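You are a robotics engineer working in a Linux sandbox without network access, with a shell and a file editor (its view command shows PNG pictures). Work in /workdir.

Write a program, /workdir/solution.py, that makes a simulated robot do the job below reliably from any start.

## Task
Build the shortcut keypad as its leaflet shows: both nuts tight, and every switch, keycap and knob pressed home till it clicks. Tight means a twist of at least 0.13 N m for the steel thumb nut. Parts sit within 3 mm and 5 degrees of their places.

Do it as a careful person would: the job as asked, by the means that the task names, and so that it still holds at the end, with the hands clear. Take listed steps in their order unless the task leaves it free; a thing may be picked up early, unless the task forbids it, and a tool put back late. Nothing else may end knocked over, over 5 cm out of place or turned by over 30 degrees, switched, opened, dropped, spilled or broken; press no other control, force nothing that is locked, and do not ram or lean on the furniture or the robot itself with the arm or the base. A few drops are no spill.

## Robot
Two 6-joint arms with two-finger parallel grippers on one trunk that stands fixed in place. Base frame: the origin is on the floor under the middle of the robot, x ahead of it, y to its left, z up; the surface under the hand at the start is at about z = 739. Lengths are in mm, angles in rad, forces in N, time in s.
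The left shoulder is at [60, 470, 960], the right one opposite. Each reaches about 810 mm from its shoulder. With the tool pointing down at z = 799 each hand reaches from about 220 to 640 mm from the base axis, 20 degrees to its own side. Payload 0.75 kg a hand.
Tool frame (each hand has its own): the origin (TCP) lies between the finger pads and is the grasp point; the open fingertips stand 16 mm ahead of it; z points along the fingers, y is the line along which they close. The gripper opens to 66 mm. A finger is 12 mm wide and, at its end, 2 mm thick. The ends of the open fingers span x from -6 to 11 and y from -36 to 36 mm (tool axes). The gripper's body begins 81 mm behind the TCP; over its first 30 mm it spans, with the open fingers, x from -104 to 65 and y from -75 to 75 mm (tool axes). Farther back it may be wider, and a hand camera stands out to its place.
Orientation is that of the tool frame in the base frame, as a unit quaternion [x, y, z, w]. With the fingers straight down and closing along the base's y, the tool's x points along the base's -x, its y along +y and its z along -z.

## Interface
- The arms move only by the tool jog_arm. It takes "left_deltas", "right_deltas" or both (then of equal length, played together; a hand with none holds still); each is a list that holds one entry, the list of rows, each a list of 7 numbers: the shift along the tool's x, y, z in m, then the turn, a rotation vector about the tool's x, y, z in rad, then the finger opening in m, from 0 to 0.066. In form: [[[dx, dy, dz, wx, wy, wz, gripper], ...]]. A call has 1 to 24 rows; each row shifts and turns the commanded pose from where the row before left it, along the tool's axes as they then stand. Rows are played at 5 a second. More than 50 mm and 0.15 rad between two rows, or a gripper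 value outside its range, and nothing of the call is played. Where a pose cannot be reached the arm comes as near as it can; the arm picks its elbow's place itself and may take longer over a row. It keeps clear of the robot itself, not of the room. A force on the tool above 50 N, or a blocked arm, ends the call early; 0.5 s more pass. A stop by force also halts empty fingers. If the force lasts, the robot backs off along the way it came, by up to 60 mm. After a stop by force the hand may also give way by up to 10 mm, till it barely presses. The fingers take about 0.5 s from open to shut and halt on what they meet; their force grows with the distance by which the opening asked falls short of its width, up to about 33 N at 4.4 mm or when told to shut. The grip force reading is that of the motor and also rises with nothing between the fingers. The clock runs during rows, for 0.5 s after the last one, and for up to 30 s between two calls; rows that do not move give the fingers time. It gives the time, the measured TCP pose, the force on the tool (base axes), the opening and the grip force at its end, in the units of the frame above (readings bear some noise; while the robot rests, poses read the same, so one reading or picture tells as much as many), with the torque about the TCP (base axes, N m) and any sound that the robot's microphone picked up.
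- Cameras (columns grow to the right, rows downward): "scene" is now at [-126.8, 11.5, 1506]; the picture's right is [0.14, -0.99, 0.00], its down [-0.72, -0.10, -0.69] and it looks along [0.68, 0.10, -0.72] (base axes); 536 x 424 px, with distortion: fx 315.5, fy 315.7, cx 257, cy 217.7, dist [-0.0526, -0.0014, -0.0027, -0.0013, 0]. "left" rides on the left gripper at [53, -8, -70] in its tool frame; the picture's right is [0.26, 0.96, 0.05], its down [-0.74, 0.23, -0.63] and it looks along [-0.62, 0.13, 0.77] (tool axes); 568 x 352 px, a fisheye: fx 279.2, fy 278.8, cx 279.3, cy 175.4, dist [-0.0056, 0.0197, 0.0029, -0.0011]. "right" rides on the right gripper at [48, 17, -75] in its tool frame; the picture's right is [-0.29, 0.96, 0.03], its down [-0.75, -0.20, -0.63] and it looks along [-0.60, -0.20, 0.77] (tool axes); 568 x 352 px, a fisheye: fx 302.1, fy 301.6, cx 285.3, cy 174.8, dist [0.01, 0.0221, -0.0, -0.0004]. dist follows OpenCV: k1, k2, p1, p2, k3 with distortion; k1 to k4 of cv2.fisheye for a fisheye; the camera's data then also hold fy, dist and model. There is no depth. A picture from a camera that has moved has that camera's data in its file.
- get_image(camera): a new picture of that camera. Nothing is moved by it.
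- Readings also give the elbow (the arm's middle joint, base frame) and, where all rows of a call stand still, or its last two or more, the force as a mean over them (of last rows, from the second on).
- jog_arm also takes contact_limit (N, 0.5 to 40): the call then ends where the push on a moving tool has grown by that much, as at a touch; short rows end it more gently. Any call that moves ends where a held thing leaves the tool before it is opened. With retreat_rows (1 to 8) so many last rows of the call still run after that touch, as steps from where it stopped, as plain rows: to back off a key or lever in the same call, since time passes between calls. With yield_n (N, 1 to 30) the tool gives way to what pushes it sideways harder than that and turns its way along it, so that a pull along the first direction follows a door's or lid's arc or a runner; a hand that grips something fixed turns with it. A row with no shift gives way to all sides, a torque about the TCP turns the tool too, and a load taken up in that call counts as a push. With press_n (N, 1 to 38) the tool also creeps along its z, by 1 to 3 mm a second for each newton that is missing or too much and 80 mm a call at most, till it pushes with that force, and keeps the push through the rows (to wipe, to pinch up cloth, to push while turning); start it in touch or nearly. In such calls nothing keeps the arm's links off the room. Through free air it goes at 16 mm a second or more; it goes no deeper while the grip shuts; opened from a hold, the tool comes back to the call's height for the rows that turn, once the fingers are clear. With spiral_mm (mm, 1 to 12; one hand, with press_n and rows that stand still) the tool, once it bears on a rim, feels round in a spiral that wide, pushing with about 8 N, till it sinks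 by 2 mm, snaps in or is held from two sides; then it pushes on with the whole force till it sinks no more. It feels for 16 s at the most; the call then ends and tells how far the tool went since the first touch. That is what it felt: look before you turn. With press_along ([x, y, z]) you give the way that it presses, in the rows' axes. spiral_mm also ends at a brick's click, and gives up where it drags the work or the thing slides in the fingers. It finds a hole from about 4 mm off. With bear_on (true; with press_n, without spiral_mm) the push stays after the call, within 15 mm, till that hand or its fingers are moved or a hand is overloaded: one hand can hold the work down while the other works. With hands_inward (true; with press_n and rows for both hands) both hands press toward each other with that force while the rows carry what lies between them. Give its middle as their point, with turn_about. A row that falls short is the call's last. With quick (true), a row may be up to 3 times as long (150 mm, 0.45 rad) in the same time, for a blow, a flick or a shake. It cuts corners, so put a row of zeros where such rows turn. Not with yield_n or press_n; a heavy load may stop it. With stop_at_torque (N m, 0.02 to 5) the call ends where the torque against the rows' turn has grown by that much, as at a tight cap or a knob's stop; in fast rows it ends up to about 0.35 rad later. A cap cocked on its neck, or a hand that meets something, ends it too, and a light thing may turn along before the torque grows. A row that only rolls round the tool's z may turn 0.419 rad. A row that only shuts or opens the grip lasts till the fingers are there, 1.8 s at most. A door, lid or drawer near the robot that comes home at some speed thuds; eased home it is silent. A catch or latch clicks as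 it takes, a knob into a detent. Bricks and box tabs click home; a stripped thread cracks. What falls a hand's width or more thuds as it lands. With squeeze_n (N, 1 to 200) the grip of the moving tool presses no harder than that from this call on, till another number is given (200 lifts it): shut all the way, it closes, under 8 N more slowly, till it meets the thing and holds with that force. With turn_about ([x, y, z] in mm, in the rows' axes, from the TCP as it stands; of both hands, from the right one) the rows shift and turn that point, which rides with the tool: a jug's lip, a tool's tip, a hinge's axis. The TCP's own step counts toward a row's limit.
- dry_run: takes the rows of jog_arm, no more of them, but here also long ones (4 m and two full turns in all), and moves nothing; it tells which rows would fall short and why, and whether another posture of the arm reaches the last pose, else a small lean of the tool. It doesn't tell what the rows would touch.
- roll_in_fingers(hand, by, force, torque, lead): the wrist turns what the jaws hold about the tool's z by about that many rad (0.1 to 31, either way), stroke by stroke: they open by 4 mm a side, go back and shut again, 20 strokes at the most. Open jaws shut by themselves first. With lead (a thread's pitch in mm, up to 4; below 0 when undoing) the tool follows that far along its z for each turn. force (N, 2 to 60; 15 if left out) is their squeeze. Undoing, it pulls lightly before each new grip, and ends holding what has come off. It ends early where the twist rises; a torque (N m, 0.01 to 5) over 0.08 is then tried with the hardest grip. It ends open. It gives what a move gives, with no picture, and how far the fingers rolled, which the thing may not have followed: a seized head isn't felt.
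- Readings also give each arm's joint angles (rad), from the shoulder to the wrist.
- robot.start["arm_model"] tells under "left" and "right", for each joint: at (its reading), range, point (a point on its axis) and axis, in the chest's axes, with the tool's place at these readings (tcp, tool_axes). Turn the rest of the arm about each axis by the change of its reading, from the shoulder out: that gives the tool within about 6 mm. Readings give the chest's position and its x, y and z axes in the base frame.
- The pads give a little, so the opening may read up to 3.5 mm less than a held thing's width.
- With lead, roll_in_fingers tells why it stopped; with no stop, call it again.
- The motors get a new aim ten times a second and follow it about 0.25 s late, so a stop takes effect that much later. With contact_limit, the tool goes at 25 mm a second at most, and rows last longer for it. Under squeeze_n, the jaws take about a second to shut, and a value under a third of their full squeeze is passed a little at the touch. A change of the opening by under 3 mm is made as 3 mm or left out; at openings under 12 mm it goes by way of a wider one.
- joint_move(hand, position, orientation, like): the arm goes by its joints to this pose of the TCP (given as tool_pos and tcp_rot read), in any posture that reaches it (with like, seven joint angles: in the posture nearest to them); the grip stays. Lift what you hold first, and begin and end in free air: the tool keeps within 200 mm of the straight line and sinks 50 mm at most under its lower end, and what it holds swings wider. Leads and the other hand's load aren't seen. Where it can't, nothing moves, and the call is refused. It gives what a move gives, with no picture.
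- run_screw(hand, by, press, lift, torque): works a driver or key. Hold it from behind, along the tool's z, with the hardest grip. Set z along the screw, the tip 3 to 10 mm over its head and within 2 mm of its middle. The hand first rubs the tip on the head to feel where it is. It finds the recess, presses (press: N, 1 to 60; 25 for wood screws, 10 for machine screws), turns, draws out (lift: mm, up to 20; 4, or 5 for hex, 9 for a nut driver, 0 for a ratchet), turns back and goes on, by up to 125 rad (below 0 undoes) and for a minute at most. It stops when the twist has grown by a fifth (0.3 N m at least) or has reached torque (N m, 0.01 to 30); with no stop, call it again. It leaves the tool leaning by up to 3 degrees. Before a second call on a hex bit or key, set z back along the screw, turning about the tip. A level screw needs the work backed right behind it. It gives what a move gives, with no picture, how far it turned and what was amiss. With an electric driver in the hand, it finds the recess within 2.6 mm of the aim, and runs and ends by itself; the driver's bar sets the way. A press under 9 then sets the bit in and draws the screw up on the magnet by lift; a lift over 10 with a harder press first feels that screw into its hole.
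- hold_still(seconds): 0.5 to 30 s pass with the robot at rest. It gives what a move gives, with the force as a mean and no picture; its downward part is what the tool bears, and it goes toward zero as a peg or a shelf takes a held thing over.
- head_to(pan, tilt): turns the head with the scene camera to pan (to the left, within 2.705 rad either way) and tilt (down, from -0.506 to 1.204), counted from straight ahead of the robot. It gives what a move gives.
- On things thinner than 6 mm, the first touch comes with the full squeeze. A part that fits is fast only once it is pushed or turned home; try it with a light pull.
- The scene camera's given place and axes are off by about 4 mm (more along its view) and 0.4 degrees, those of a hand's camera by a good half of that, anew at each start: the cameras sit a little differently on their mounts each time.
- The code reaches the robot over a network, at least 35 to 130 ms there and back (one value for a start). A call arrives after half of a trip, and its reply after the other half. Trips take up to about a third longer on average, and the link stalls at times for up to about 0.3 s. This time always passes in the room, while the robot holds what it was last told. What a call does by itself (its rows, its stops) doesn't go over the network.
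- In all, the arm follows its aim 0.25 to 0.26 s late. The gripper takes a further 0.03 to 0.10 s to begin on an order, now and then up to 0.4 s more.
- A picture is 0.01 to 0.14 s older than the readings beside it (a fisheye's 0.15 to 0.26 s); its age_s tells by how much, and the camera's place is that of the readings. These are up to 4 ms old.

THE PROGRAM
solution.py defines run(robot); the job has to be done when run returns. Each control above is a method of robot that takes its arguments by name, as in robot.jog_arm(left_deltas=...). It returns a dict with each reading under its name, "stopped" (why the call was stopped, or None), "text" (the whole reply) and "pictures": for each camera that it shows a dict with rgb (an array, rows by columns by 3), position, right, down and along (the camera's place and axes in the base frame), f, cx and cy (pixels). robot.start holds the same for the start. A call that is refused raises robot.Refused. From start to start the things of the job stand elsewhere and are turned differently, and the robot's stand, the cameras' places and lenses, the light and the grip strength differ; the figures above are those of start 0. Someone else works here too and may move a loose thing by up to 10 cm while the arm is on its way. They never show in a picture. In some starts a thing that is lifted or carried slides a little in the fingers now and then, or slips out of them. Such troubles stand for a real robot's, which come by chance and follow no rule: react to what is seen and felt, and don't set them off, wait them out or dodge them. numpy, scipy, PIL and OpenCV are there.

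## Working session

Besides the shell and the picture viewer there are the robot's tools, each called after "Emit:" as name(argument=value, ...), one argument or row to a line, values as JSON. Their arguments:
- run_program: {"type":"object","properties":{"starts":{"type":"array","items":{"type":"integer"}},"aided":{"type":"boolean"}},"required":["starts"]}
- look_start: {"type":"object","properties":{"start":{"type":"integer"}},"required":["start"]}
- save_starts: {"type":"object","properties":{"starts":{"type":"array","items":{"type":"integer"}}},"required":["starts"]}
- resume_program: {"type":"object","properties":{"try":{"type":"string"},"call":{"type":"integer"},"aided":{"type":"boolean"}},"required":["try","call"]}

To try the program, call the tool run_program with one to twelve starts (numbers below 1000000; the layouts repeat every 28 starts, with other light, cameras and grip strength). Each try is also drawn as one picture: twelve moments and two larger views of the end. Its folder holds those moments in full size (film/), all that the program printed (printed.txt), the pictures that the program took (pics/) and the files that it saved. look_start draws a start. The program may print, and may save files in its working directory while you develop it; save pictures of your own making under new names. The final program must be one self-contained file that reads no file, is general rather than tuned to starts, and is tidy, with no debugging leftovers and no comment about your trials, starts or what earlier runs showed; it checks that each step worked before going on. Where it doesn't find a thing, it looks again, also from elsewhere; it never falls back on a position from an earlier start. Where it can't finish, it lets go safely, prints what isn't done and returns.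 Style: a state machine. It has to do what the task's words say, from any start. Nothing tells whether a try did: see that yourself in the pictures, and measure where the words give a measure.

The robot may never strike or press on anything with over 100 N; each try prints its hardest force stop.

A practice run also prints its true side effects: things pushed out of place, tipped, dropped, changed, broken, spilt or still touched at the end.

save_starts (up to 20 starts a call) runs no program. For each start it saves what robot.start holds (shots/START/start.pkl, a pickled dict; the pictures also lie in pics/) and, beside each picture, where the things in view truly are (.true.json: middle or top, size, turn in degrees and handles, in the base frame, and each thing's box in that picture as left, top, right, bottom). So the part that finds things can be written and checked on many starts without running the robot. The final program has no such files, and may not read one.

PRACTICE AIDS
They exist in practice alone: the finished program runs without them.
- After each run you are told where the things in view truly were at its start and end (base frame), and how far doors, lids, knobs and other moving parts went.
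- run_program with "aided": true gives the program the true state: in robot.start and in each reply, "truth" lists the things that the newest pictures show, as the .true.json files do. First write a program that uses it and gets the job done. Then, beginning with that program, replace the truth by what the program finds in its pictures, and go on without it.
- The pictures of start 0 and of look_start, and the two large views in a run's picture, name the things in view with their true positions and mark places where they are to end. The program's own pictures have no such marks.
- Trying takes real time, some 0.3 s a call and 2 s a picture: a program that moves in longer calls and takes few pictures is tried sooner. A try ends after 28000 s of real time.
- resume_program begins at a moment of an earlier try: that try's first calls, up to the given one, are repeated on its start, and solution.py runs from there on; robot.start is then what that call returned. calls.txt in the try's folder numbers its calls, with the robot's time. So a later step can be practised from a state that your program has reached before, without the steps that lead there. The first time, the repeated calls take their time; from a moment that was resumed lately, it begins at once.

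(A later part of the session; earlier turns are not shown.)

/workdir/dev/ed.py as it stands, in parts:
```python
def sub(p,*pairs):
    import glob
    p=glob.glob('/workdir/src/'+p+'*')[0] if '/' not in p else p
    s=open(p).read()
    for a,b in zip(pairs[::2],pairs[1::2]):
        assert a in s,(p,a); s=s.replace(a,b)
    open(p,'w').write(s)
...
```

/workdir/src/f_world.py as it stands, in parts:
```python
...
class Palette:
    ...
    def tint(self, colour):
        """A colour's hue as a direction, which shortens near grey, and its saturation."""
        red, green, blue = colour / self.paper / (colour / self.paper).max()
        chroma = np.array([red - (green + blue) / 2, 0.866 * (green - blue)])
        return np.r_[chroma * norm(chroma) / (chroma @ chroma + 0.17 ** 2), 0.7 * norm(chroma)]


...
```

```bash
cd /workdir && sed -n 1,230p src/h_job.py
```

```text
# ---------------------------------------------------------------- planning

LEANS = np.r_[np.arange(-0.7, 0.85, 0.1)]


def grasps(lie, scale, leans=LEANS):
    """The tool's poses in a part's frame with which it can be taken as it lies, each with its lean."""
    return [(resized(inverse(lie.pose) @ hold, scale) @ placed(hand(0.0, lean), PINCH, 4 * abs(np.sin(lean)) * UP), lean)
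            for hold in lie.holds for lean in leans]


def plan_carry(cell, arm, lie, frame, targets, on_keypad):
    """The cheapest way for an arm to bring a part from its frame to one of the targets: cost, arm, source, grasp, target."""
    room, kind, scale = cell.room, lie.kind, cell.estimate.scale
    hull = hand_points(opening_for(kind))
    sources = [turn @ resized(lie.pose, scale) for turn in turned(frame, lie.symmetry)]
    best = (np.inf, arm, None, None, None)

    def cost(tool, on_bench):
        strain = arm.chain.strain(tool) + 0.5 * np.arccos(np.clip(-tool[2, 2], -1, 1)) ** 2
        if strain == np.inf:
            return strain
        if on_bench:
            return strain + room.hindrance(apply(tool, hull)) + cell.blocked_near(tool)
        if kind is NUT:
            strain += 0.1 * abs(arm.chain.unfold(tool)[2] - 2.2)
        return strain + (room.intrusion(apply(tool, hull)) / 8) ** 2

    for grasp, lean in grasps(lie, scale, [0.0] if kind is NUT and on_keypad else LEANS):
        taking, source = cheapest((cost(source @ grasp, True), source) for source in sources)
        taking += (0.8 * abs(lean) if on_keypad else 0.0) + norm(grasp[:2, 3]) / 400
        if taking < best[0]:
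            putting, target = cheapest((cost(target @ grasp, not on_keypad) + extra, target) for extra, target in targets)
            best = cheapest([best, (taking + putting, arm, source, grasp, target)])
    return best


def opening_for(kind):
    return min(kind.width + 13, WIDE)


def plan_keypad(cell, parts):
    """The best place for the keypad that it can be slid to, the area that it sweeps, and the parts in its way."""
    room, frame = cell.room, cell.keypad.pose
    blocked = room.cluttered.copy()
    for board in cell.boards.values():
        room.paint(blocked, cell.outline(board.pose, 12), 1)
    room.paint(blocked, cell.outline(frame, 7), 0)
    askew, options = wrap(np.pi / 2 - yaw_of(frame), np.pi), []
    for x, y, turn in itertools.product(range(-140, 50, 10), range(-160, 170, 10), (0, askew)):
        goal = level(frame[:3, 3] + [x, y, 0], yaw_of(frame) + turn)
        studs = apply(goal, np.c_[STUDS, [0, 0]] * cell.estimate.scale)
        cost = room.intrusion(studs + 150 * UP, 110) / 10 + max(0.0, 380 - goal[0, 3]) / 50
        for arm, stud in zip(cell.arms, sorted(studs, key=lambda stud: -stud[1])):
            to_stud, to_middle = norm((np.array([stud, goal[:3, 3]]) - arm.chain.shoulder)[:, :2]) - arm.chain.reach
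            cost += max(0.0, to_stud + 25) / 40 + max(0.0, to_stud + 5) / 5 + max(0.0, to_middle) / 120
        swept, in_way = np.vstack([cell.outline(frame, 4), cell.outline(goal, 26)]), []
        if x or y or turn:
            hull = cv2.convexHull(swept[:, :2].astype(np.float32))
            in_way = [part for part in parts if cv2.pointPolygonTest(hull, part.position[:2].tolist(), True) > -8]
            cost += 0.3 + np.hypot(x, y) / 1000 + 0.1 * abs(turn) + 0.2 * len(in_way)
        options.append((cost, goal, swept, in_way))
    best = (np.inf,)
    for cost, goal, swept, in_way in sorted(options, key=lambda option: option[0]):
        if cost < best[0]:
            path = room.paint(0 * blocked, np.vstack([cell.outline(frame, 0), cell.outline(goal, 6)]), 1)
            best = cheapest([best, (cost + cv2.sumElems(path * blocked)[0] / 60, goal, swept, in_way)])
    return best[1:]


# ---------------------------------------------------------------- the job

class State(enum.Enum):
    LOOK_ROUND = enum.auto()
    SURVEY = enum.auto()
    CHOOSE = enum.auto()
    MAKE_ROOM = enum.auto()
    SLIDE = enum.auto()
    FIND = enum.auto()
    PLAN = enum.auto()
    PICK = enum.auto()
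    SET_DOWN = enum.auto()
    CARRY = enum.auto()
    THREAD = enum.auto()
    SEAT = enum.auto()
    SCREW = enum.auto()
    PRESS = enum.auto()
    TICK_OFF = enum.auto()
    RECOVER = enum.auto()
    FINISH = enum.auto()


class Step:
    """One part that has to go to one place."""

    def __init__(self, kind, number):
        self.kind, self.number, self.place = kind, number, kind.places[number]
        self.setbacks = 0

    def __str__(self):
        return self.kind.name + (f" {self.number + 1}" if len(self.kind.places) > 1 else "")


class Job:
    """The state machine. Each state is the method of its name, which gives the next state."""

    PATIENCE = 8

    def __init__(self, robot):
        self.cell = Cell(robot)
        self.keypad, self.room = self.cell.keypad, self.cell.room
        self.steps = [Step(kind, number) for kind in BOARDS + SMALL_PARTS for number in range(len(kind.places))]
        self.step = self.steps[0]       # the step whose part is being handled
        self.state = State.LOOK_ROUND
        self.arm = self.thing = self.sighting = self.grasp = self.target = None
        self.goal = self.kept_free = self.placed_for = None
        self.direct = False

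    def run(self):
        while self.state:
            try:
                self.state = getattr(self, self.state.name.lower())()
            except (Trouble, self.cell.robot.Refused) as trouble:
                print(f"{self.step}: {trouble}")
                self.step.setbacks += 1
                self.state = State.RECOVER if self.step.setbacks < self.PATIENCE else State.FINISH

    def loose_parts(self):
        """Which sighting is the part of which step."""
        steps, sightings = [step for step in self.steps if step.kind in SMALL_PARTS], self.cell.sightings
        costs = [[sighting.unlike(step.kind, step.number) for sighting in sightings] + [1.05] * len(steps) for step in steps]
        return {steps[i]: sightings[j] for i, j in zip(*linear_sum_assignment(costs)) if j < len(sightings)}

    def seat_pose(self, height):
        """The tool's pose with which the held part is over its place, at this height."""
        return self.keypad.at(*self.step.place, height) @ self.target @ inverse(self.thing.frame)

    def height_of(self, point):
        return apply(inverse(self.keypad.pose), point)[2] / self.keypad.scale

    def holding(self):
        return self.arm.opening == 0 and -5 < self.arm.gap - self.step.kind.width * self.keypad.scale < 2.5

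    def let_go(self, rise=35.0):
        self.arm.grip(self.arm.gap + 7)
        self.thing.relocate(self.thing.pose, [1, 1, 1, 0.02, 0.02, 0.01])
        self.arm.move(raised(self.arm.tool, rise), step=10, free=False)

    def look_round(self):
        self.cell.look_from_above()
        return State.SURVEY

    def survey(self):
        cell = self.cell
        cell.survey()
        self.room.discount([cell.outline(thing.pose, 9) for thing in (self.keypad, *cell.boards.values())]
                           + [circle(36, 0) + part.position for part in self.loose_parts().values()])
        return State.CHOOSE

    def choose(self):
        if not self.steps:
            return State.FINISH
        self.step, self.kept_free = self.steps[0], None
        return State.MAKE_ROOM if self.step.kind in (CIRCUIT_BOARD, NUT) and self.placed_for is not self.step.kind else State.FIND

    def make_room(self):
        """The keypad has to stand where both arms reach it; parts in its way are put aside first."""
        frame, parts = self.keypad.pose, self.loose_parts()
        self.goal, swept, in_way = plan_keypad(self.cell, parts.values())
        near = max(norm((frame[:3, 3] - arm.chain.shoulder)[:2]) for arm in self.cell.arms) < 660
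        if norm(self.goal - frame).max() < 0.02 or near and self.step.kind in BOARDS:
            self.placed_for = self.step.kind
            return State.FIND
        if not in_way:
            return State.SLIDE
        self.step, self.kept_free = next(step for step in parts if parts[step] in in_way), swept
        return State.FIND

    def slide(self):
        """Each hand takes a stud, and together they slide the keypad over the bench."""
        cell, keypad, arms = self.cell, self.keypad, self.cell.arms
        floor, corner = 18.6 if CIRCUIT_BOARD in cell.boards else PLATE_TOP + 0.3, PINCH + [2, 0, 0]
        hull, holds = hand_points(20), []
        for arm, stud in zip(arms, sorted(STUDS, key=lambda stud: -keypad.at(*stud)[1, 3])):
            bearing = heading(keypad.at(*stud)[:3, 3] - arm.chain.shoulder) - yaw_of(keypad.pose)
            options = []
            for yaw, lean in itertools.product(spaced(0.6, 0.2), np.arange(0.1, 0.86, 0.05)):
                hold = placed(hand(bearing + yaw, lean), corner, np.r_[stud, floor + 3 * np.sin(lean)] * keypad.scale)
                options.append((lean + sum(arm.chain.strain(tool) + self.room.intrusion(apply(tool, hull)) / 10
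                                           for tool in (keypad.pose @ hold, self.goal @ hold)), hold))
            holds.append(cheapest(options)[1])
        cell.park(arms[1])
        for arm, hold in zip(arms, holds):
            cell.go(arm, raised(keypad.pose @ hold, 25), opening=20)
            cell.look_at_work(arm)
            arm.move(keypad.pose @ hold, step=8)
            arm.settle(keypad.pose @ hold, corner, 1.0, 0.8, 4)
            arm.grip(0)
        start, count = keypad.pose, 18
        shift, turn = self.goal[:3, 3] - start[:3, 3], wrap(yaw_of(self.goal) - yaw_of(start))
        path = [level(start[:3, 3] + share * shift, yaw_of(start) + share * turn) for share in np.arange(1, count + 1) / count]
        rows = {arm.side + "_deltas": [[row for aim in arm.aims_along(frame @ hold for frame in path)[0]
                                        for row in arm.rows_to(aim, 0)]] for arm, hold in zip(arms, holds)}
        reply = cell.robot.jog_arm(**rows)
        for arm in arms:
            arm.take_reply(reply)
        for arm in arms:
            arm.grip(20)
            arm.move(cell.cruising(arm, arm.tool), step=12, free=False)
        keypad.frame = self.goal
        keypad.loosen(8 * cell.NUDGE)
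        cell.locate(keypad)
        if norm(keypad.pose[:3, 3] - self.goal[:3, 3]) > 15:
            raise Trouble("the keypad did not come along")
        return State.CHOOSE

    def find(self):
        if self.step.kind in BOARDS:
            self.cell.locate(self.cell.boards[self.step.kind])
            return State.PLAN
        inspected = []
        while (sighting := self.loose_parts().get(self.step)) and len(inspected) < 6:
            if sighting in inspected:
                self.sighting = sighting
                return State.PLAN
            inspected.append(self.cell.inspect(sighting.position))
        self.step.setbacks += 1.5
        return State.SURVEY if self.step.setbacks < self.PATIENCE else State.FINISH

    def plan(self):
```

```bash
cd /workdir && sed -n 231,460p src/h_job.py
```

```text
        """A part goes straight to its place if it can; else it is first set down upright where that is easy."""
        cell, step, kind = self.cell, self.step, self.step.kind
        if kind in BOARDS:
            self.thing, self.sighting = cell.boards[kind], None
            lie, frame = kind.lies[0], self.thing.pose
        else:
            self.thing = cell.part
            _, lie, frame, _ = self.sighting.matches[kind]
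        self.room.set_known([cell.outline(self.keypad.pose, 2, 18), cell.outline(self.keypad.pose, -5, 36)]
                            + [cell.outline(board.pose, -2, 8) for board in cell.boards.values() if board is not self.thing]
                            + [circle(25, 15) + part.position for part in self.loose_parts().values() if part is not self.sighting])
        seat, options = self.keypad.at(*step.place, kind.rim), []
        for arm in cell.arms:
            if self.kept_free is None and not lie.tip:
                options.append((*plan_carry(cell, arm, lie, frame, [(0.0, at) for at in turned(seat, kind.symmetry)], True), True))
        detour = 0.45 + 0.5 * step.setbacks
        for arm in cell.arms:
            if kind in SMALL_PARTS and min((option[0] for option in options), default=np.inf) > detour:
                rest = resized(kind.lies[int(lie.tip > 3)].pose, cell.estimate.scale)
                spots = self.room.free_spots({arm, cell.nearest_arm(seat[:3, 3])}, self.kept_free)
                targets = [(0.05 * rank + 2 * abs(tilt), raised(at, 8 * abs(tilt)) @ rest @ pose(rot([0, tilt, 0])))
                           for rank, spot in enumerate(spots) for at in turned(pose(position=spot), ROUND)
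                           for tilt in (spaced(0.4, 0.2) if lie.tip else [0])]
                cost, *way = plan_carry(cell, arm, lie, frame, targets, False)
                options.append((cost + detour, *way, False))
        cost, self.arm, source, self.grasp, target, self.direct = cheapest(options)
        if cost > 12:
            raise Trouble("no hand gets at it")
        self.target = inverse(seat) @ target if self.direct else target
        if kind in SMALL_PARTS:
            self.thing.shape = kind.shape
            self.thing.relocate(source, [1.5, 1.5, 1.2, 0.003, 0.003, 0.05 * (kind.symmetry != ROUND) + 0.001])
        return State.PICK

    def pick(self):
        cell, arm, thing, kind = self.cell, self.arm, self.thing, self.step.kind

        def correct():
            return thing.watch(cell.look(arm), [0.3, 0.3, 0.2, 0, 0, 0], support=0.4, in_view=0.2)

        cell.travel(arm, raised(thing.pose @ self.grasp, 45), opening=opening_for(kind))
        seen = correct()
        arm.move(raised(thing.pose @ self.grasp, 22), step=12)
        if not correct() and not seen:
            raise Trouble("it is no longer there")
        arm.settle(raised(thing.pose @ self.grasp, 22), aside=2.0, height=4.0, tries=3)
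        arm.move(raised(thing.pose @ self.grasp, 0.5), step=8)
        correct()
        if arm.miss(thing.pose @ self.grasp, PINCH)[2] < -8 or not arm.settle(thing.pose @ self.grasp, aside=1.2, height=0.9):
            if norm(arm.miss(thing.pose @ self.grasp, PINCH)[:3]) > 2.5:
                cell.blocked.append(thing.pose @ self.grasp)
                raise Trouble("the hand does not get down to it")
        frame = inverse(arm.tool) @ thing.pose
        arm.grip(0)
        if not self.holding():
            raise Trouble("the fingers missed it")
        thing.relocate(shifted(frame, [0, -apply(frame, self.grasp[:3, 3])[1], 0]), [0.8, 0.8, 0.8, 0.025, 0.025, 0.025], arm)
        if self.sighting:
            cell.forget(self.sighting.position)
        arm.move(raised(arm.tool, 25), step=10, free=False)
        return State.CARRY if self.direct else State.SET_DOWN

    def set_down(self):
        cell, arm, thing = self.cell, self.arm, self.thing
        cell.travel(arm, raised(self.target @ inverse(thing.frame), 15))
        thing.watch(cell.look(arm), cell.SLIP, support=0.4, in_view=0.15)
        tool, point = self.target @ inverse(thing.frame), thing.frame[:3, 3]
        arm.move(raised(tool, 3), step=5)
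        arm.peck(tool, point, 3)
        position = thing.pose[:3, 3]
        self.let_go()
        cell.inspect(position)
        self.step.setbacks += 0.5
        return State.CHOOSE

    def carry(self):
        cell, arm, kind = self.cell, self.arm, self.step.kind
        if kind in BOARDS:
            cell.travel(arm, shifted(self.seat_pose(50), self.keypad.pose[:3, :3] @ [0, -35, 0]))
        else:
            cell.travel(arm, self.seat_pose(kind.rim + 22))
        cell.look_at_work(arm, self.thing)
        arm.move(self.seat_pose(kind.rim + (14 if kind in BOARDS else 8)), step=12)
        cell.look_at_work(arm, self.thing)
        if not self.holding():
            raise Trouble("it has slipped")
        return State.THREAD if kind in BOARDS else State.SEAT

    def thread(self):
        """Brings a board's holes onto the studs, the one that the camera sees first."""
        cell, arm, board, keypad, kind = self.cell, self.arm, self.thing, self.keypad, self.step.kind
        near, far = sorted(STUDS, key=lambda stud: apply(board.frame, np.r_[stud, 0])[0])
        hole = np.r_[near, 0] * keypad.scale

        def over(height):
            dip = pose(rot([0, 0.025 * np.sign(near[0]), 0]))
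            return keypad.at(*near, height) @ dip @ pose(position=-hole) @ inverse(board.frame)

        def height(stud):
            return self.height_of(board.at(*stud)[:3, 3])

        arm.move(over(kind.rim + 4.5), step=8)
        arm.settle(over(kind.rim + 4.5), apply(board.frame, hole))
        for attempt in range(12):
            cell.look_at_work(arm, board)
            way = (-1) ** attempt
            if height(near) > kind.rim - 1.8:
                arm.feel_about(over(kind.rim), apply(board.frame, hole), 3 + 0.3 * attempt, 0.014, 0.012 * way)
            elif height(far) > kind.rim - 2.5:
                arm.feel_about(over(height(near)), apply(board.frame, hole), 3, 0.008, 0, 0.03 * way)
            else:
                break
        else:
            raise Trouble("it does not go onto the studs")
        arm.move(self.seat_pose(kind.home), step=2, free=False)
        self.let_go(60)
        cell.look_at_work(arm)
        if not board.watch(cell.look(arm), cell.SLIP) or max(height(near), height(far)) > kind.home + 1.6:
            raise Trouble("it does not lie flat")
        return State.TICK_OFF

    def seat(self):
        """Lowers a small part gently until it sinks into its seat."""
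        cell, arm, kind = self.cell, self.arm, self.step.kind
        bias, self.clicks = np.zeros(3), arm.clicks
        for attempt in range(10):
            point = self.thing.frame[:3, 3]
            arm.peck(shifted(self.seat_pose(kind.rim), bias), point, 5 if kind is SWITCH else 3)
            miss = arm.miss(self.seat_pose(kind.rim), point)
            if kind is NUT:
                arm.feel_about(self.seat_pose(kind.rim), point, 3, 0.010, 0.008 * (-1) ** attempt)
            cell.look_at_work(arm, self.thing)
            now = arm.miss(self.seat_pose(kind.rim), self.thing.frame[:3, 3])
            if now[2] > (0.8 if kind is NUT else 1.5) and norm(now[:2]) < 1.3 or arm.clicks > self.clicks:
                return State.SCREW if kind is NUT else State.PRESS
            bias[:2] = np.clip(bias[:2] + 0.6 * miss[:2], -3, 3)
        raise Trouble("it does not sink into its seat")

    def press(self):
        arm, point = self.arm, self.thing.frame[:3, 3]
        for force in (8, 16, 24, 31, 37):
            if arm.clicks == self.clicks:
                arm.press(point, force - 4, force)
        arm.press(point, 0)
        self.let_go()
        if arm.clicks == self.clicks:
            raise Trouble("it did not click")
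        return State.TICK_OFF

    def screw(self):
        """Runs the nut down stroke by stroke, while the other hand keeps the keypad from turning along."""
        cell, arm, keypad, place = self.cell, self.arm, self.keypad, self.step.place
        helper, point = cell.other(arm), np.array([1.0, 0.0, PINCH[2]])
        rolled = 0.0

        def left_to_roll():
            return 2.5 + arm.chain.sign * arm.joints[5]

        def take_again(stroke):
            arm.jog(arm.roll_rows(0, 25) * 3 + arm.roll_rows(left_to_roll() - stroke, 25))
            tool = placed(arm.tool[:3, :3], point, keypad.at(*place, max(28.2 - 0.08 * rolled, PLATE_TOP) + 2.6)[:3, 3])
            arm.settle(tool, point, 0.8, 1.0, 4)
            idle = arm.twist
            arm.grip(0)
            if not self.holding():
                raise Trouble("it has come off the stud")
            return idle

        rolled += left_to_roll()
        arm.jog(arm.roll_rows(rolled, 0))
        arm.grip(25)
        self.thing.relocate(self.thing.pose, np.ones(6))
        spot = keypad.at(-0.76 * place[0], 6, PLATE_TOP)[:3, 3]
        tool = placed(hand(heading(spot - helper.chain.shoulder), 0.45), PINCH, spot)
        cell.go(helper, raised(tool, 8), opening=0)
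        helper.settle(raised(tool, 5), aside=1.5, height=2)
        for force in (3, 12):
            helper.play([helper.bearing_down(raised(tool, 2), PINCH, force)] * 2)
        cell.look_at_work(arm)
        tight = False
        while not tight:
            if rolled > 90:
                raise Trouble("it does not get tight")
            take_again(5.0)
            rolled += left_to_roll()
            stopped = arm.jog(arm.roll_rows(left_to_roll(), 0), stop_at_torque=0.1)
            rolled -= left_to_roll()
            if stopped or arm.twist > 0.14:
                idle, twists = take_again(3.0), [0.0]
                while len(twists) < 12 and not tight:
                    arm.jog(arm.roll_rows(0.12, 0) + arm.roll_rows(0, 0) * 3)
                    twists.append(arm.twist - max(idle, 0.03))
                    tight = min(twists[-2:]) > 0.17
        arm.jog(arm.roll_rows(-0.03, 0))
        self.let_go()
        helper.move(cell.cruising(helper, helper.tool), step=10, free=False)
        return State.TICK_OFF

    def tick_off(self):
        step = self.steps.pop(0)
        self.keypad.shape = union(self.keypad.shape, step.kind.shape.at(*step.place, step.kind.home))
        self.cell.boards.pop(step.kind, None)
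        return State.SURVEY if step.kind is PLATE else State.CHOOSE

    def recover(self):
        """Frees the hands and makes sure of the keypad; a part that is still held is tried again or set down."""
        cell, held = self.cell, self.thing and self.thing.holder and self.holding()
        for arm in cell.arms:
            if not (held and arm is self.arm):
                arm.grip(max(arm.opening, arm.gap + 7))
            arm.move(cell.cruising(arm, arm.tool), step=10, free=False)
        if held:
            return State.CARRY if self.direct else State.SET_DOWN
        if self.thing and self.thing.holder:
            self.thing.relocate(self.thing.pose, [10, 10, 10, 0.05, 0.05, 0.1])
        cell.locate(self.keypad)
        return State.CHOOSE if len(cell.palettes) == 2 else State.LOOK_ROUND

    def finish(self):
        for arm in self.cell.arms:
            arm.grip(max(arm.opening, arm.gap + 7))
            self.cell.park(arm)
        if self.steps:
            print("Not done:", ", ".join(map(str, self.steps)))


def run(robot):
    Job(robot).run()
```

```bash
cd /workdir && cat dev/harness.py dev/mk.sh dev/full.py dev/ed.py dev/show.py dev/off.py dev/sv.py dev/util.py dev/rec.py; cat tmp/a.py
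```

```text
# ---- dev harness (after rec.py)
import builtins, traceback
OUT=None; ROBOT=None
def log(*a):
    builtins.print(ROBOT.n,'t%.0f'%ROBOT.t,*a,file=OUT,flush=True)
def print(*a): log('!!',*a)
_KINDS={k.name:k for k in BOARDS+SMALL_PARTS}
class _P(pickle.Pickler):
    def persistent_id(s,o):
        if o is ROBOT: return ('robot',)
        if isinstance(o,Kind): return ('kind',o.name)
        if isinstance(o,Lie): return ('lie',o.kind.name,o.kind.lies.index(o))
        if isinstance(o,State): return ('state',o.name)
        if isinstance(o,(Fit,View)): return ('none',)
        if isinstance(o,type) and globals().get(o.__name__) is o and o.__module__==Rec.__module__: return ('g',o.__name__)
        return None
class _U(pickle.Unpickler):
    def persistent_load(s,p): return {'robot':lambda:ROBOT,'kind':lambda:_KINDS[p[1]],'lie':lambda:_KINDS[p[1]].lies[p[2]],'state':lambda:State[p[1]],'none':lambda:None,'g':lambda:globals()[p[1]]}[p[0]]()
import gzip
def save_state(obj,tag=''):
    with gzip.open('dbg/state_%d_%s.pkl'%(ROBOT.n,tag),'wb',1) as f: _P(f).dump(obj)
def load_state(run,call,tag='*'):
    import glob
    if ROBOT: ROBOT.n=call
    return _U(gzip.open(sorted(glob.glob(f'/workdir/runs/{run}/dbg/state_{call}_{tag}.pkl'),key=os.path.getmtime)[0],'rb')).load()
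def begin(robot):
    global OUT,ROBOT
    OUT=open('out.txt','w'); ROBOT=Rec(robot); os.makedirs('dbg',exist_ok=True); return ROBOT
DEG=np.array([1,1,1,57.3,57.3,57.3])
def tru(name,near=None):
    c=[t for t in ROBOT.truth or [] if name in t['name']]
    if near is not None: c=sorted((t for t in c if norm(np.array(t['centre'])-near)<40),key=lambda t:norm(np.array(t['centre'])-near))
    return c[0] if c else None
def true_pose(t): return level([*t['centre'][:2],t['foot_top_z'][0]],np.radians(t['yaw']))
def brief(t): return t and (t['name'],t['centre'],t['yaw'],t['tilt'],t['foot_top_z'][0])
def _wrap(cls,name,after):
    f=getattr(cls,name)
    def g(self,*a,**k):
        r=f(self,*a,**k)
        if ROBOT: after(self,r,*a,**k)
        return r
    setattr(cls,name,g)
def _fit(self,f,view):
    nm='keypad' if self is JOB.keypad else 'tips' if not self.of_kit else 'part' if self is JOB.cell.part else 'board'
    if f.support>0:
        if JOB.state.name not in ('LOOK_ROUND','SURVEY'): log('   fit',nm,'s%.2f v%.2f m%.1f'%(f.support,f.in_view,f.surprise),(f.change*DEG).round(1))
        ROBOT.put('fit',{'n':ROBOT.n,'name':nm,'s':f.support},(view.pixels(apply(f.pose,f.points)).astype(np.float32),f.hits.astype(np.float32)))
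_wrap(Thing,'fit',_fit)
def _move(self,r,*t,**k):
    m=self.miss(t[-1],PINCH)
    if norm(m[:3])>4 and JOB.state.name not in ('LOOK_ROUND','SURVEY','FIND') or norm(m[:3])>12: log('   move',self.side,t[-1][:3,3].round(),'miss',m[:3].round(1))
_wrap(Arm,'move',_move)
_wrap(Arm,'settle',lambda s,r,t,point=PINCH,*a,**k:r or log('   unsettled',s.miss(t,point)))
_wrap(Arm,'grip',lambda s,r,o:o==0 and log('   gap',r))
_wrap(Arm,'press',lambda s,r,p,*f:log('   press',f[-1],where(),s.reply[s.side+'_contact_force']))
_wrap(Arm,'jog',lambda s,r,rows,**k:JOB.state.name=='SCREW' and s.opening==0 and rows[0][5]>0.1 and log('   roll q%.2f twist %.2f gap %.1f'%(s.joints[5],s.twist,s.gap),brief(tru('nut',s.tool[:3,3]))))
def where():
    j=JOB; k=j.keypad
    return (pose_vector(inverse(k.at(*j.step.place)@j.target)@j.thing.pose)*DEG/[1,1,k.scale,1,1,1]).round(1)
def _work(self,r,arm,held=None):
    if held:
        j=JOB; t=tru({'switch':'key switch'}.get(j.step.kind.name,j.step.kind.name),held.pose[:3,3])
        log('  at',where(),*([(apply(inverse(j.keypad.at(*s)),held.at(*s)[:3,3])/held.scale).round(1) for s in STUDS] if j.step.kind in BOARDS else []),brief(t))
_wrap(Cell,'look_at_work',_work)
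def desc(s): return '%s %.2f tip%.1f %s col%d %.2f'%(s.kind.name,s.score,s.matches[s.kind][1].tip,(s.position-[0,0,JOB.room.bench]).round(1),s.off_colour[:7].argmin()+1,s.off_colour[:7].min())
_wrap(Cell,'inspect',lambda c,s,*a:log('  inspect',desc(s)))
def instrument(job,until=None):
    global JOB
    JOB=job
    for st in State:
        def make(f,st):
            def g(self):
                if st.name in ('CHOOSE','PLAN','CARRY','SEAT','THREAD','SCREW','PRESS','SLIDE','RECOVER','SURVEY','SET_DOWN'): save_state(self,st.name)
                if until and until(self) or os.path.exists('/workdir/STOP'): return None
                if st.name not in ('CHOOSE','PLAN'): log(st.name,self.step,'cpu%.0f'%time.process_time())
                r=f(self)
                if st.name=='PLAN' and r==State.PICK:
                    P=self.thing.pose@self.grasp
                    log('PLAN',self.arm.side,'direct' if self.direct else 'via %s'%self.target[:2,3].round(),'lean %.2f'%np.arcsin(-P[2,0]),'at',P[:3,3].round(),'hind %.2f'%self.room.hindrance(apply(P,hand_points(opening_for(self.step.kind)))))
                if st.name=='SURVEY':
                    L=self.loose_parts(); log(' parts',len(L),'of',len(self.cell.sightings),'missing',[str(s) for s in self.steps if s.kind in SMALL_PARTS and s not in L],'worst %.2f'%max([0]+[v.unlike(s.kind,s.number) for s,v in L.items()]),'scale %.3f'%self.keypad.scale)
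                if st.name=='MAKE_ROOM': log(' keypad',self.keypad.pose[:2,3].round(),'->',self.goal[:2,3].round())
                return r
            return g
        setattr(Job,st.name.lower(),make(getattr(Job,st.name.lower()),st))
def drive(job,until=None):
    instrument(job,until)
    try: job.run()
    except Exception: log('!! CRASH',traceback.format_exc())
    log('END')
def resume(robot,run,call,tag='*'):
    robot=begin(robot); job=load_state(run,call,tag)
    for a in job.cell.arms: c=a.clicks; a.note(robot.start); a.clicks=c
    return job
#!/bin/bash
cd /workdir; cat src/*.py dev/rec.py dev/harness.py "$@" > solution.py; python3 -m py_compile solution.py
def run(robot):
    drive(Job(begin(robot)))
def sub(p,*pairs):
    import glob
    p=glob.glob('/workdir/src/'+p+'*')[0] if '/' not in p else p
    s=open(p).read()
    for a,b in zip(pairs[::2],pairs[1::2]):
        assert a in s,(p,a); s=s.replace(a,b)
    open(p,'w').write(s)
def block(p,start,end,new):
    import glob
    p=glob.glob('/workdir/src/'+p+'*')[0]
    s=open(p).read(); a=s.index(start); b=s.index(end,a+1); open(p,'w').write(s[:a]+new+s[b:])
# usage: show.py run cols scale [crop x,y,r] n1 n2 ... | a-b  : pictures by call number with fits drawn
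import sys; sys.path.insert(0,'/workdir/dev')
from lib import *
run,cols,k=sys.argv[1],int(sys.argv[2]),float(sys.argv[3]); args=sys.argv[4:]; crop=None; plain='plain' in args; args=[a for a in args if a!='plain']
if ',' in args[0]: crop=list(map(float,args.pop(0).split(',')))
want=set()
for a in args: want|=set(range(int(a.split('-')[0]),int(a.split('-')[-1])+1))
P={};F={}
for name,kw,r in load_rec(run,False):
    if name=='get_image' and r['n'] in want: P[r['n']]=(kw['camera'],cv2.imdecode(r['pictures'][kw['camera']]['png'],1))
    if name=='fit' and kw['n'] in want and not plain: F.setdefault(kw['n'],[]).append((kw,r))
ims=[]
for n,(cam,rgb) in sorted(P.items()):
    dots=[]
    for kw,(u,h) in F.get(n,[]): dots+=[(u[h>0.4],(0,255,0)),(u[h<=0.4],(255,0,0))]
    if cam=='scene': rgb=cv2.resize(rgb,(568,449))[50:402][::-1,::-1]; dots=[]
    c,r=((284,176),(284,176)) if crop is None else ((568-crop[0],352-crop[1]),(crop[2],crop[-1]))
    ims.append(zoom(rgb,c,r,k,text=f'{n} {cam} '+' '.join('%s %.2f'%(kw['name'],kw['s']) for kw,_ in F.get(n,[])),dots=dots))
save('m.png',grid(ims,cols)); print(sorted(P))
# offline helpers: load src, replay a recording
import sys; sys.path.insert(0,'/workdir/dev')
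from lib import *
import time
for _f in sorted(glob.glob('/workdir/src/*.py')): exec(compile(open(_f).read(),_f,'exec'))
np.set_printoptions(precision=2,suppress=True,linewidth=220)
class Fake:
    def __init__(s,start): s.start=start
def truth_of(rec):
    T={}
    for n,kw,r in rec:
        if isinstance(r,dict):
            for t in r.get('truth') or []: T[(t['name'],tuple(t['centre']))]=t
    return list(T.values())
def true_pose(t): return level([*t['centre'][:2],t['foot_top_z'][0]],np.radians(t['yaw']))
def pics(rec):
    gap={}
    for i,(n,kw,r) in enumerate(rec):
        if not isinstance(r,dict): continue
        for s in ('left','right'): gap[s]=r.get(s+'_finger_gap',gap.get(s))
        if 'left_tool_pos' in r: last=r
        if n=='get_image': yield i,kw['camera'],r['pictures'][kw['camera']],last
def overlay(view,shape,rel,k=1.5,box=None,text='',fit=None,size=None):
    P,t=shape.seen_from(inverse(rel)[:3,3]); uv=view.pixels(apply(rel,P))
    if box is None: c,r=(284,176),(284,176)
    else:
        c=(uv.min(0)+uv.max(0))/2; r=(uv.max(0)-uv.min(0)).max()/2*box; k=size/2/r+1e-9
    dots=[(uv,(0,255,255))]
    if fit is not None and fit.support>0:
        u=view.pixels(apply(rel,fit.points)); dots=[(u[fit.hits>0.4],(0,255,0)),(u[fit.hits<=0.4],(255,0,0))]
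    return zoom(view.lens['rgb'],c,r,k,text=text,dots=dots)
exec(open('/workdir/dev/off.py').read())
class _U(pickle.Unpickler):
    def persistent_load(s,p): return None if p[0]=='robot' else globals()[p[1]]
class Replay:
    def get_image(s,camera): return {'pictures':{camera:s.p}}
def survey_of(s,run='03[58]',upto=None):
    d=rundir(f'{run}_start{s}'); st=sorted(int(f.split('_')[-1][:-4]) for f in glob.glob(d+'/state_*'))
    c=_U(open(f'{d}/state_{upto or st[-1]}.pkl','rb')).load(); c.robot=Replay(); rec=load_rec(os.path.basename(d)); views=[]
    for i,cam,p,l in pics(rec):
        if cam=='scene' or rec[i][2]['n']>(upto or 1e9): continue
        a=c.arms[cam=='right']; a.clicks=0; a.note(l); a.errors[a.DRIFT]=0; c.robot.p=p; v=c.look(a); v.n=rec[i][2]['n']; v.calib=v.n<=st[0]; views.append(v)
    T=truth_of([e for e in rec if isinstance(e[2],dict) and e[2]['n']<=(upto or 1e9)])
    return c,views,T
def small(T): return [t for t in T if any(w in t['name'] for w in ('key switch','keycap','knob','nut'))]
ALL=list(range(28,41))
import cv2, numpy as np, pickle, json
def proj(cam, P):
    P=np.asarray(P,float); d=P-np.asarray(cam['position'])
    x=d@np.asarray(cam['right']); y=d@np.asarray(cam['down']); z=d@np.asarray(cam['along'])
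    k=cam['dist']
    if cam['model']=='fisheye':
        r=np.hypot(x,y)+1e-12; th=np.arctan2(r,z); t2=th*th
        td=th*(1+t2*(k[0]+t2*(k[1]+t2*(k[2]+t2*k[3]))))
        a=x/r*td; b=y/r*td
    else:
        x=x/z;y=y/z;r2=x*x+y*y
        s=1+r2*(k[0]+r2*(k[1]+r2*k[4]))
        a=x*s+2*k[2]*x*y+k[3]*(r2+2*x*x); b=y*s+k[2]*(r2+2*y*y)+2*k[3]*x*y
    return np.stack([cam['f']*a+cam['cx'],cam['fy']*b+cam['cy']],-1)
def ortho(cam,z,x0,x1,y0,y1,res):
    xs=np.arange(x1,x0,-res); ys=np.arange(y1,y0,-res)
    X,Y=np.meshgrid(xs,ys,indexing='ij')
    uv=proj(cam,np.stack([X,Y,np.full_like(X,z,dtype=float)],-1)).astype(np.float32)
    return cv2.remap(cam['rgb'],uv[...,0],uv[...,1],cv2.INTER_CUBIC)
def start(s): return pickle.load(open(f'/workdir/shots/{s}/start.pkl','rb'))
def truth(s):
    names={}
    for c in ['scene','left','right']:
        d=json.load(open(f'/workdir/shots/{s}/pics/000_{c}.true.json'))
        for x in d['things']: names[(x['name'],tuple(x['centre']))]=x
    return list(names.values())
# ---- dev recorder
import pickle, os, time, sys
np.set_printoptions(precision=2,suppress=True,linewidth=220)
class Rec:
    def __init__(s,robot):
        s.r=robot; s.start=robot.start; s.Refused=robot.Refused; s.n=0; s.f=open('rec.pkl','wb'); s.put('start',{},robot.start); s.truth=robot.start.get('truth'); s.t=0
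    def put(s,name,kw,r):
        if isinstance(r,dict):
            r=dict(r); r['n']=s.n; r['pictures']={k:{**{a:b for a,b in c.items() if a!='rgb'},'png':cv2.imencode('.png',c['rgb'],[cv2.IMWRITE_PNG_COMPRESSION,1])[1]} for k,c in r.get('pictures',{}).items()}
        pickle.dump((name,kw,r),s.f); s.f.flush()
    def __getattr__(s,name):
        if name.startswith('__'): raise AttributeError(name)
        def f(**kw):
            s.n+=1
            try: r=getattr(s.r,name)(**kw)
            except s.Refused as e:
                s.put(name,kw,'refused: %s'%e); raise
            s.put(name,kw,r); s.t=r.get('t',s.t)
            if r.get('truth'): s.truth=r['truth']
            if name!='get_image' and extra(r) and globals().get('OUT'): log('   >>',extra(r))
            return r
        return f
def extra(r):
    keep=[l for l in r['text'].split('\n') if not l.startswith(('t:','left_','right_','chest','head pan','left joints','right joints','stops so far'))]
    return ' | '.join(keep)
exec(open('dev/sv.py').read())
ims=[]
for s in ALL:
    old,views,T=survey_of(s); N={t['name']:t for t in T}; t0=time.time()
    j=Job(Fake(shot(s))); c=j.cell; c.estimate=old.estimate; c.arms=old.arms; c.keypad=j.keypad=old.keypad; c.boards={CIRCUIT_BOARD:old.circuit_board,PLATE:old.plate}
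    r=c.room; r.bench,r.leaflet,r.leaflet_width=old.room.bench,old.room.leaflet,old.room.leaflet_width
    it=iter([v for v in views if not v.calib]); c.view_of=lambda *a,**k:next(it); c.track_big_things=lambda v:None
    j.survey(); L=j.loose_parts(); off=c.keypad.pose[:3,3]-true_pose(N['keypad base'])[:3,3]; o=[]; dz=[]
    for st,p in L.items():
        t=min(small(T),key=lambda t:norm(p.position[:2]-off[:2]-t['centre'][:2])); d=p.position-off-true_pose(t)[:3,3]
        o.append(t['name'][:2]+t['name'].split()[-1][0] if norm(d[:2])<8 else '?'); dz+=[d[2]] if norm(d[:2])<8 else []
    print(s,len(L),len(c.sightings),' '.join(o),np.sort([p.unlike(st.kind,st.number) for st,p in L.items()])[-3:],np.percentile(dz,[0,50,100]).round(1),(inverse(old.room.leaflet)@r.leaflet)[:3,3].round(),round(r.leaflet[2,3]-r.bench),'%.0fs'%(time.time()-t0),end=' ')
    t0=time.time(); g,sw,way=plan_keypad(c,L.values()); print(c.keypad.pose[:2,3].round(),g[:2,3].round(),len(way),'%.1f'%(time.time()-t0))
    im=np.dstack([r.cluttered*r.clutter_height*4]*3).astype(np.uint8)
    for p in L.values(): cv2.circle(im,tuple(map(int,r.cells(p.position))),7,(255,0,0) if p in way else (0,255,0),-1)
    for F,col in [(c.keypad.pose,(0,100,255)),(g,(255,255,0))]+[(b.pose,(255,0,255)) for b in c.boards.values()]: cv2.polylines(im,[r.cells(c.outline(F,0)).astype(np.int32)],True,col,2)
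    cv2.polylines(im,[r.cells(apply(r.leaflet,oblong(r.leaflet_width,300,0,y=150))).astype(np.int32)],True,(255,100,0),2)
    ims.append(cv2.resize(im.transpose(1,0,2)[::-1,::-1],None,fx=.42,fy=.42,interpolation=cv2.INTER_AREA))
save('m.png',grid(ims[1:],4))
```

```bash
cd /workdir && python3 - <<'E'
exec(open('dev/ed.py').read())
sub('f_world','red, green, blue = colour / self.paper / (colour / self.paper).max()','balanced = (colour + 1) / self.paper\n        red, green, blue = balanced / balanced.max()')
E
time python3 tmp/a.py
```

```text
28 18 67 stn stn pis ors yes res grs bls whs pik ork yek rek grk blk whk blk blk [0.41 0.42 0.66] [-0.7  0.2  2.5] [ 9. -5. 11.] 1 13s [583. 105.] [503.   5.] 6 0.1
29 18 47 stn stn grs ors yes res pis bls whs grk ork yek rek pik blk whk blk ? [0.56 0.62 0.73] [-2.2  1.4  3.9] [15. -6. 14.] 1 10s [489.  -3.] [489.  -3.] 0 0.1
30 18 59 stn stn pis ors yes res grs bls whs pik ork yek rek grk blk ? blk blk [0.52 0.54 0.73] [-2.6  0.6  3.1] [-15.   5.   2.] 6 11s [535.  40.] [515.  -0.] 2 0.2
31 18 45 stn stn bls ors yes grs pis res whs blk ork yek grk pik rek whk ? ? [0.47 0.5  0.5 ] [-1.7 -0.4  1.5] [-2. -0.  6.] 3 12s [470. -49.] [470. -49.] 0 0.1
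32 18 31 stn stn bls ors yes grs pis res whs blk ork yek grk pik rek whk ? ? [0.65 0.67 0.93] [-2.5  0.3  3.3] [-8.  2.  6.] 5 8s [476. -84.] [456. -24.] 0 0.2
33 18 50 stn stn grs ors yes res bls pis whs grk ork yek rek blk pik whk blk ? [0.53 0.64 0.7 ] [-1.7  0.2  1.5] [-11.   6.  -3.] 4 11s [506.  79.] [456.  39.] 2 0.2
34 18 41 stn stn pis ors yes grs res bls whs pik ork yek grk rek blk whk blk blk [0.5  0.57 0.63] [-2.5  0.6  2.8] [  7. -12.  18.] -1 9s [453. -68.] [463.  -8.] 2 0.1
35 18 34 stn stn bls ors yes grs pis res whs blk ork yek grk pik rek whk blk blk [0.72 0.72 1.01] [-2.6  2.4  4.6] [11.  5.  2.] 6 10s [437. -23.] [437. -23.] 0 0.1
36 18 31 stn stn bls ors yes grs pis res whs blk ork yek grk ? ? ? ? ? [0.49 0.67 0.72] [-0.7  1.3  2.6] [12. -9. 10.] -3 10s [492. 133.] [492.  13.] 6 0.2
37 18 52 stn stn bls ors yes grs pis res whs blk ork yek grk pik rek whk blk ? [0.39 0.44 0.52] [-6.8 -2.7  1.6] [ 3.  0. 13.] 7 11s [473.  47.] [473.  47.] 0 0.1
38 17 40 stn stn ? ors yes grs res bls whs rek yek grk ork blk whk blk blk [0.74 0.74 0.82] [-1.7  0.1  2.6] [-0. -1.  6.] 2 9s [488.  88.] [458.   8.] 2 0.1
39 18 54 stn stn bls ors yes grs pis res whs blk ork yek grk pik rek whk blk blk [0.5  0.51 0.71] [-2.3 -0.3  2.8] [16.  8. -4.] 5 12s [ 555. -106.] [555. -76.] 1 0.2
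40 18 52 stn whs grs ? yes res bls pis ? grk ork yek rek blk pik whk ? ? [0.59 0.77 0.96] [-0.4  1.2  4.5] [ 7. 10. -1.] 8 12s [454.  35.] [454.  15.] 0 0.1
real	2m23.484s
user	2m24.719s
sys	0m0.715s
```

View /workdir/tmp/m.png

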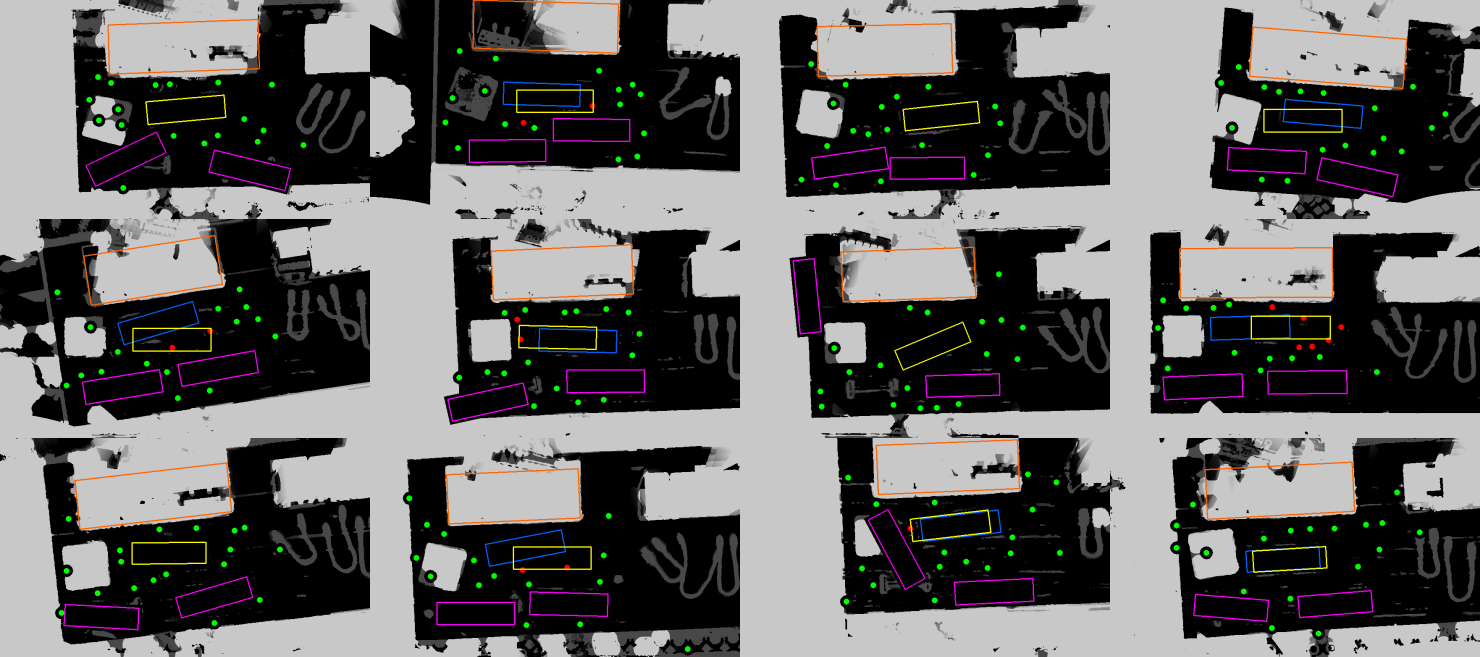

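```bash
cd /workdir && dev/mk.sh dev/full.py && ls STOP 2>/dev/null; du -sh runs; df -h . | tail -1
```

```text
1.3G	runs
/dev/vda        252G  3.0G   79G   4% /
```

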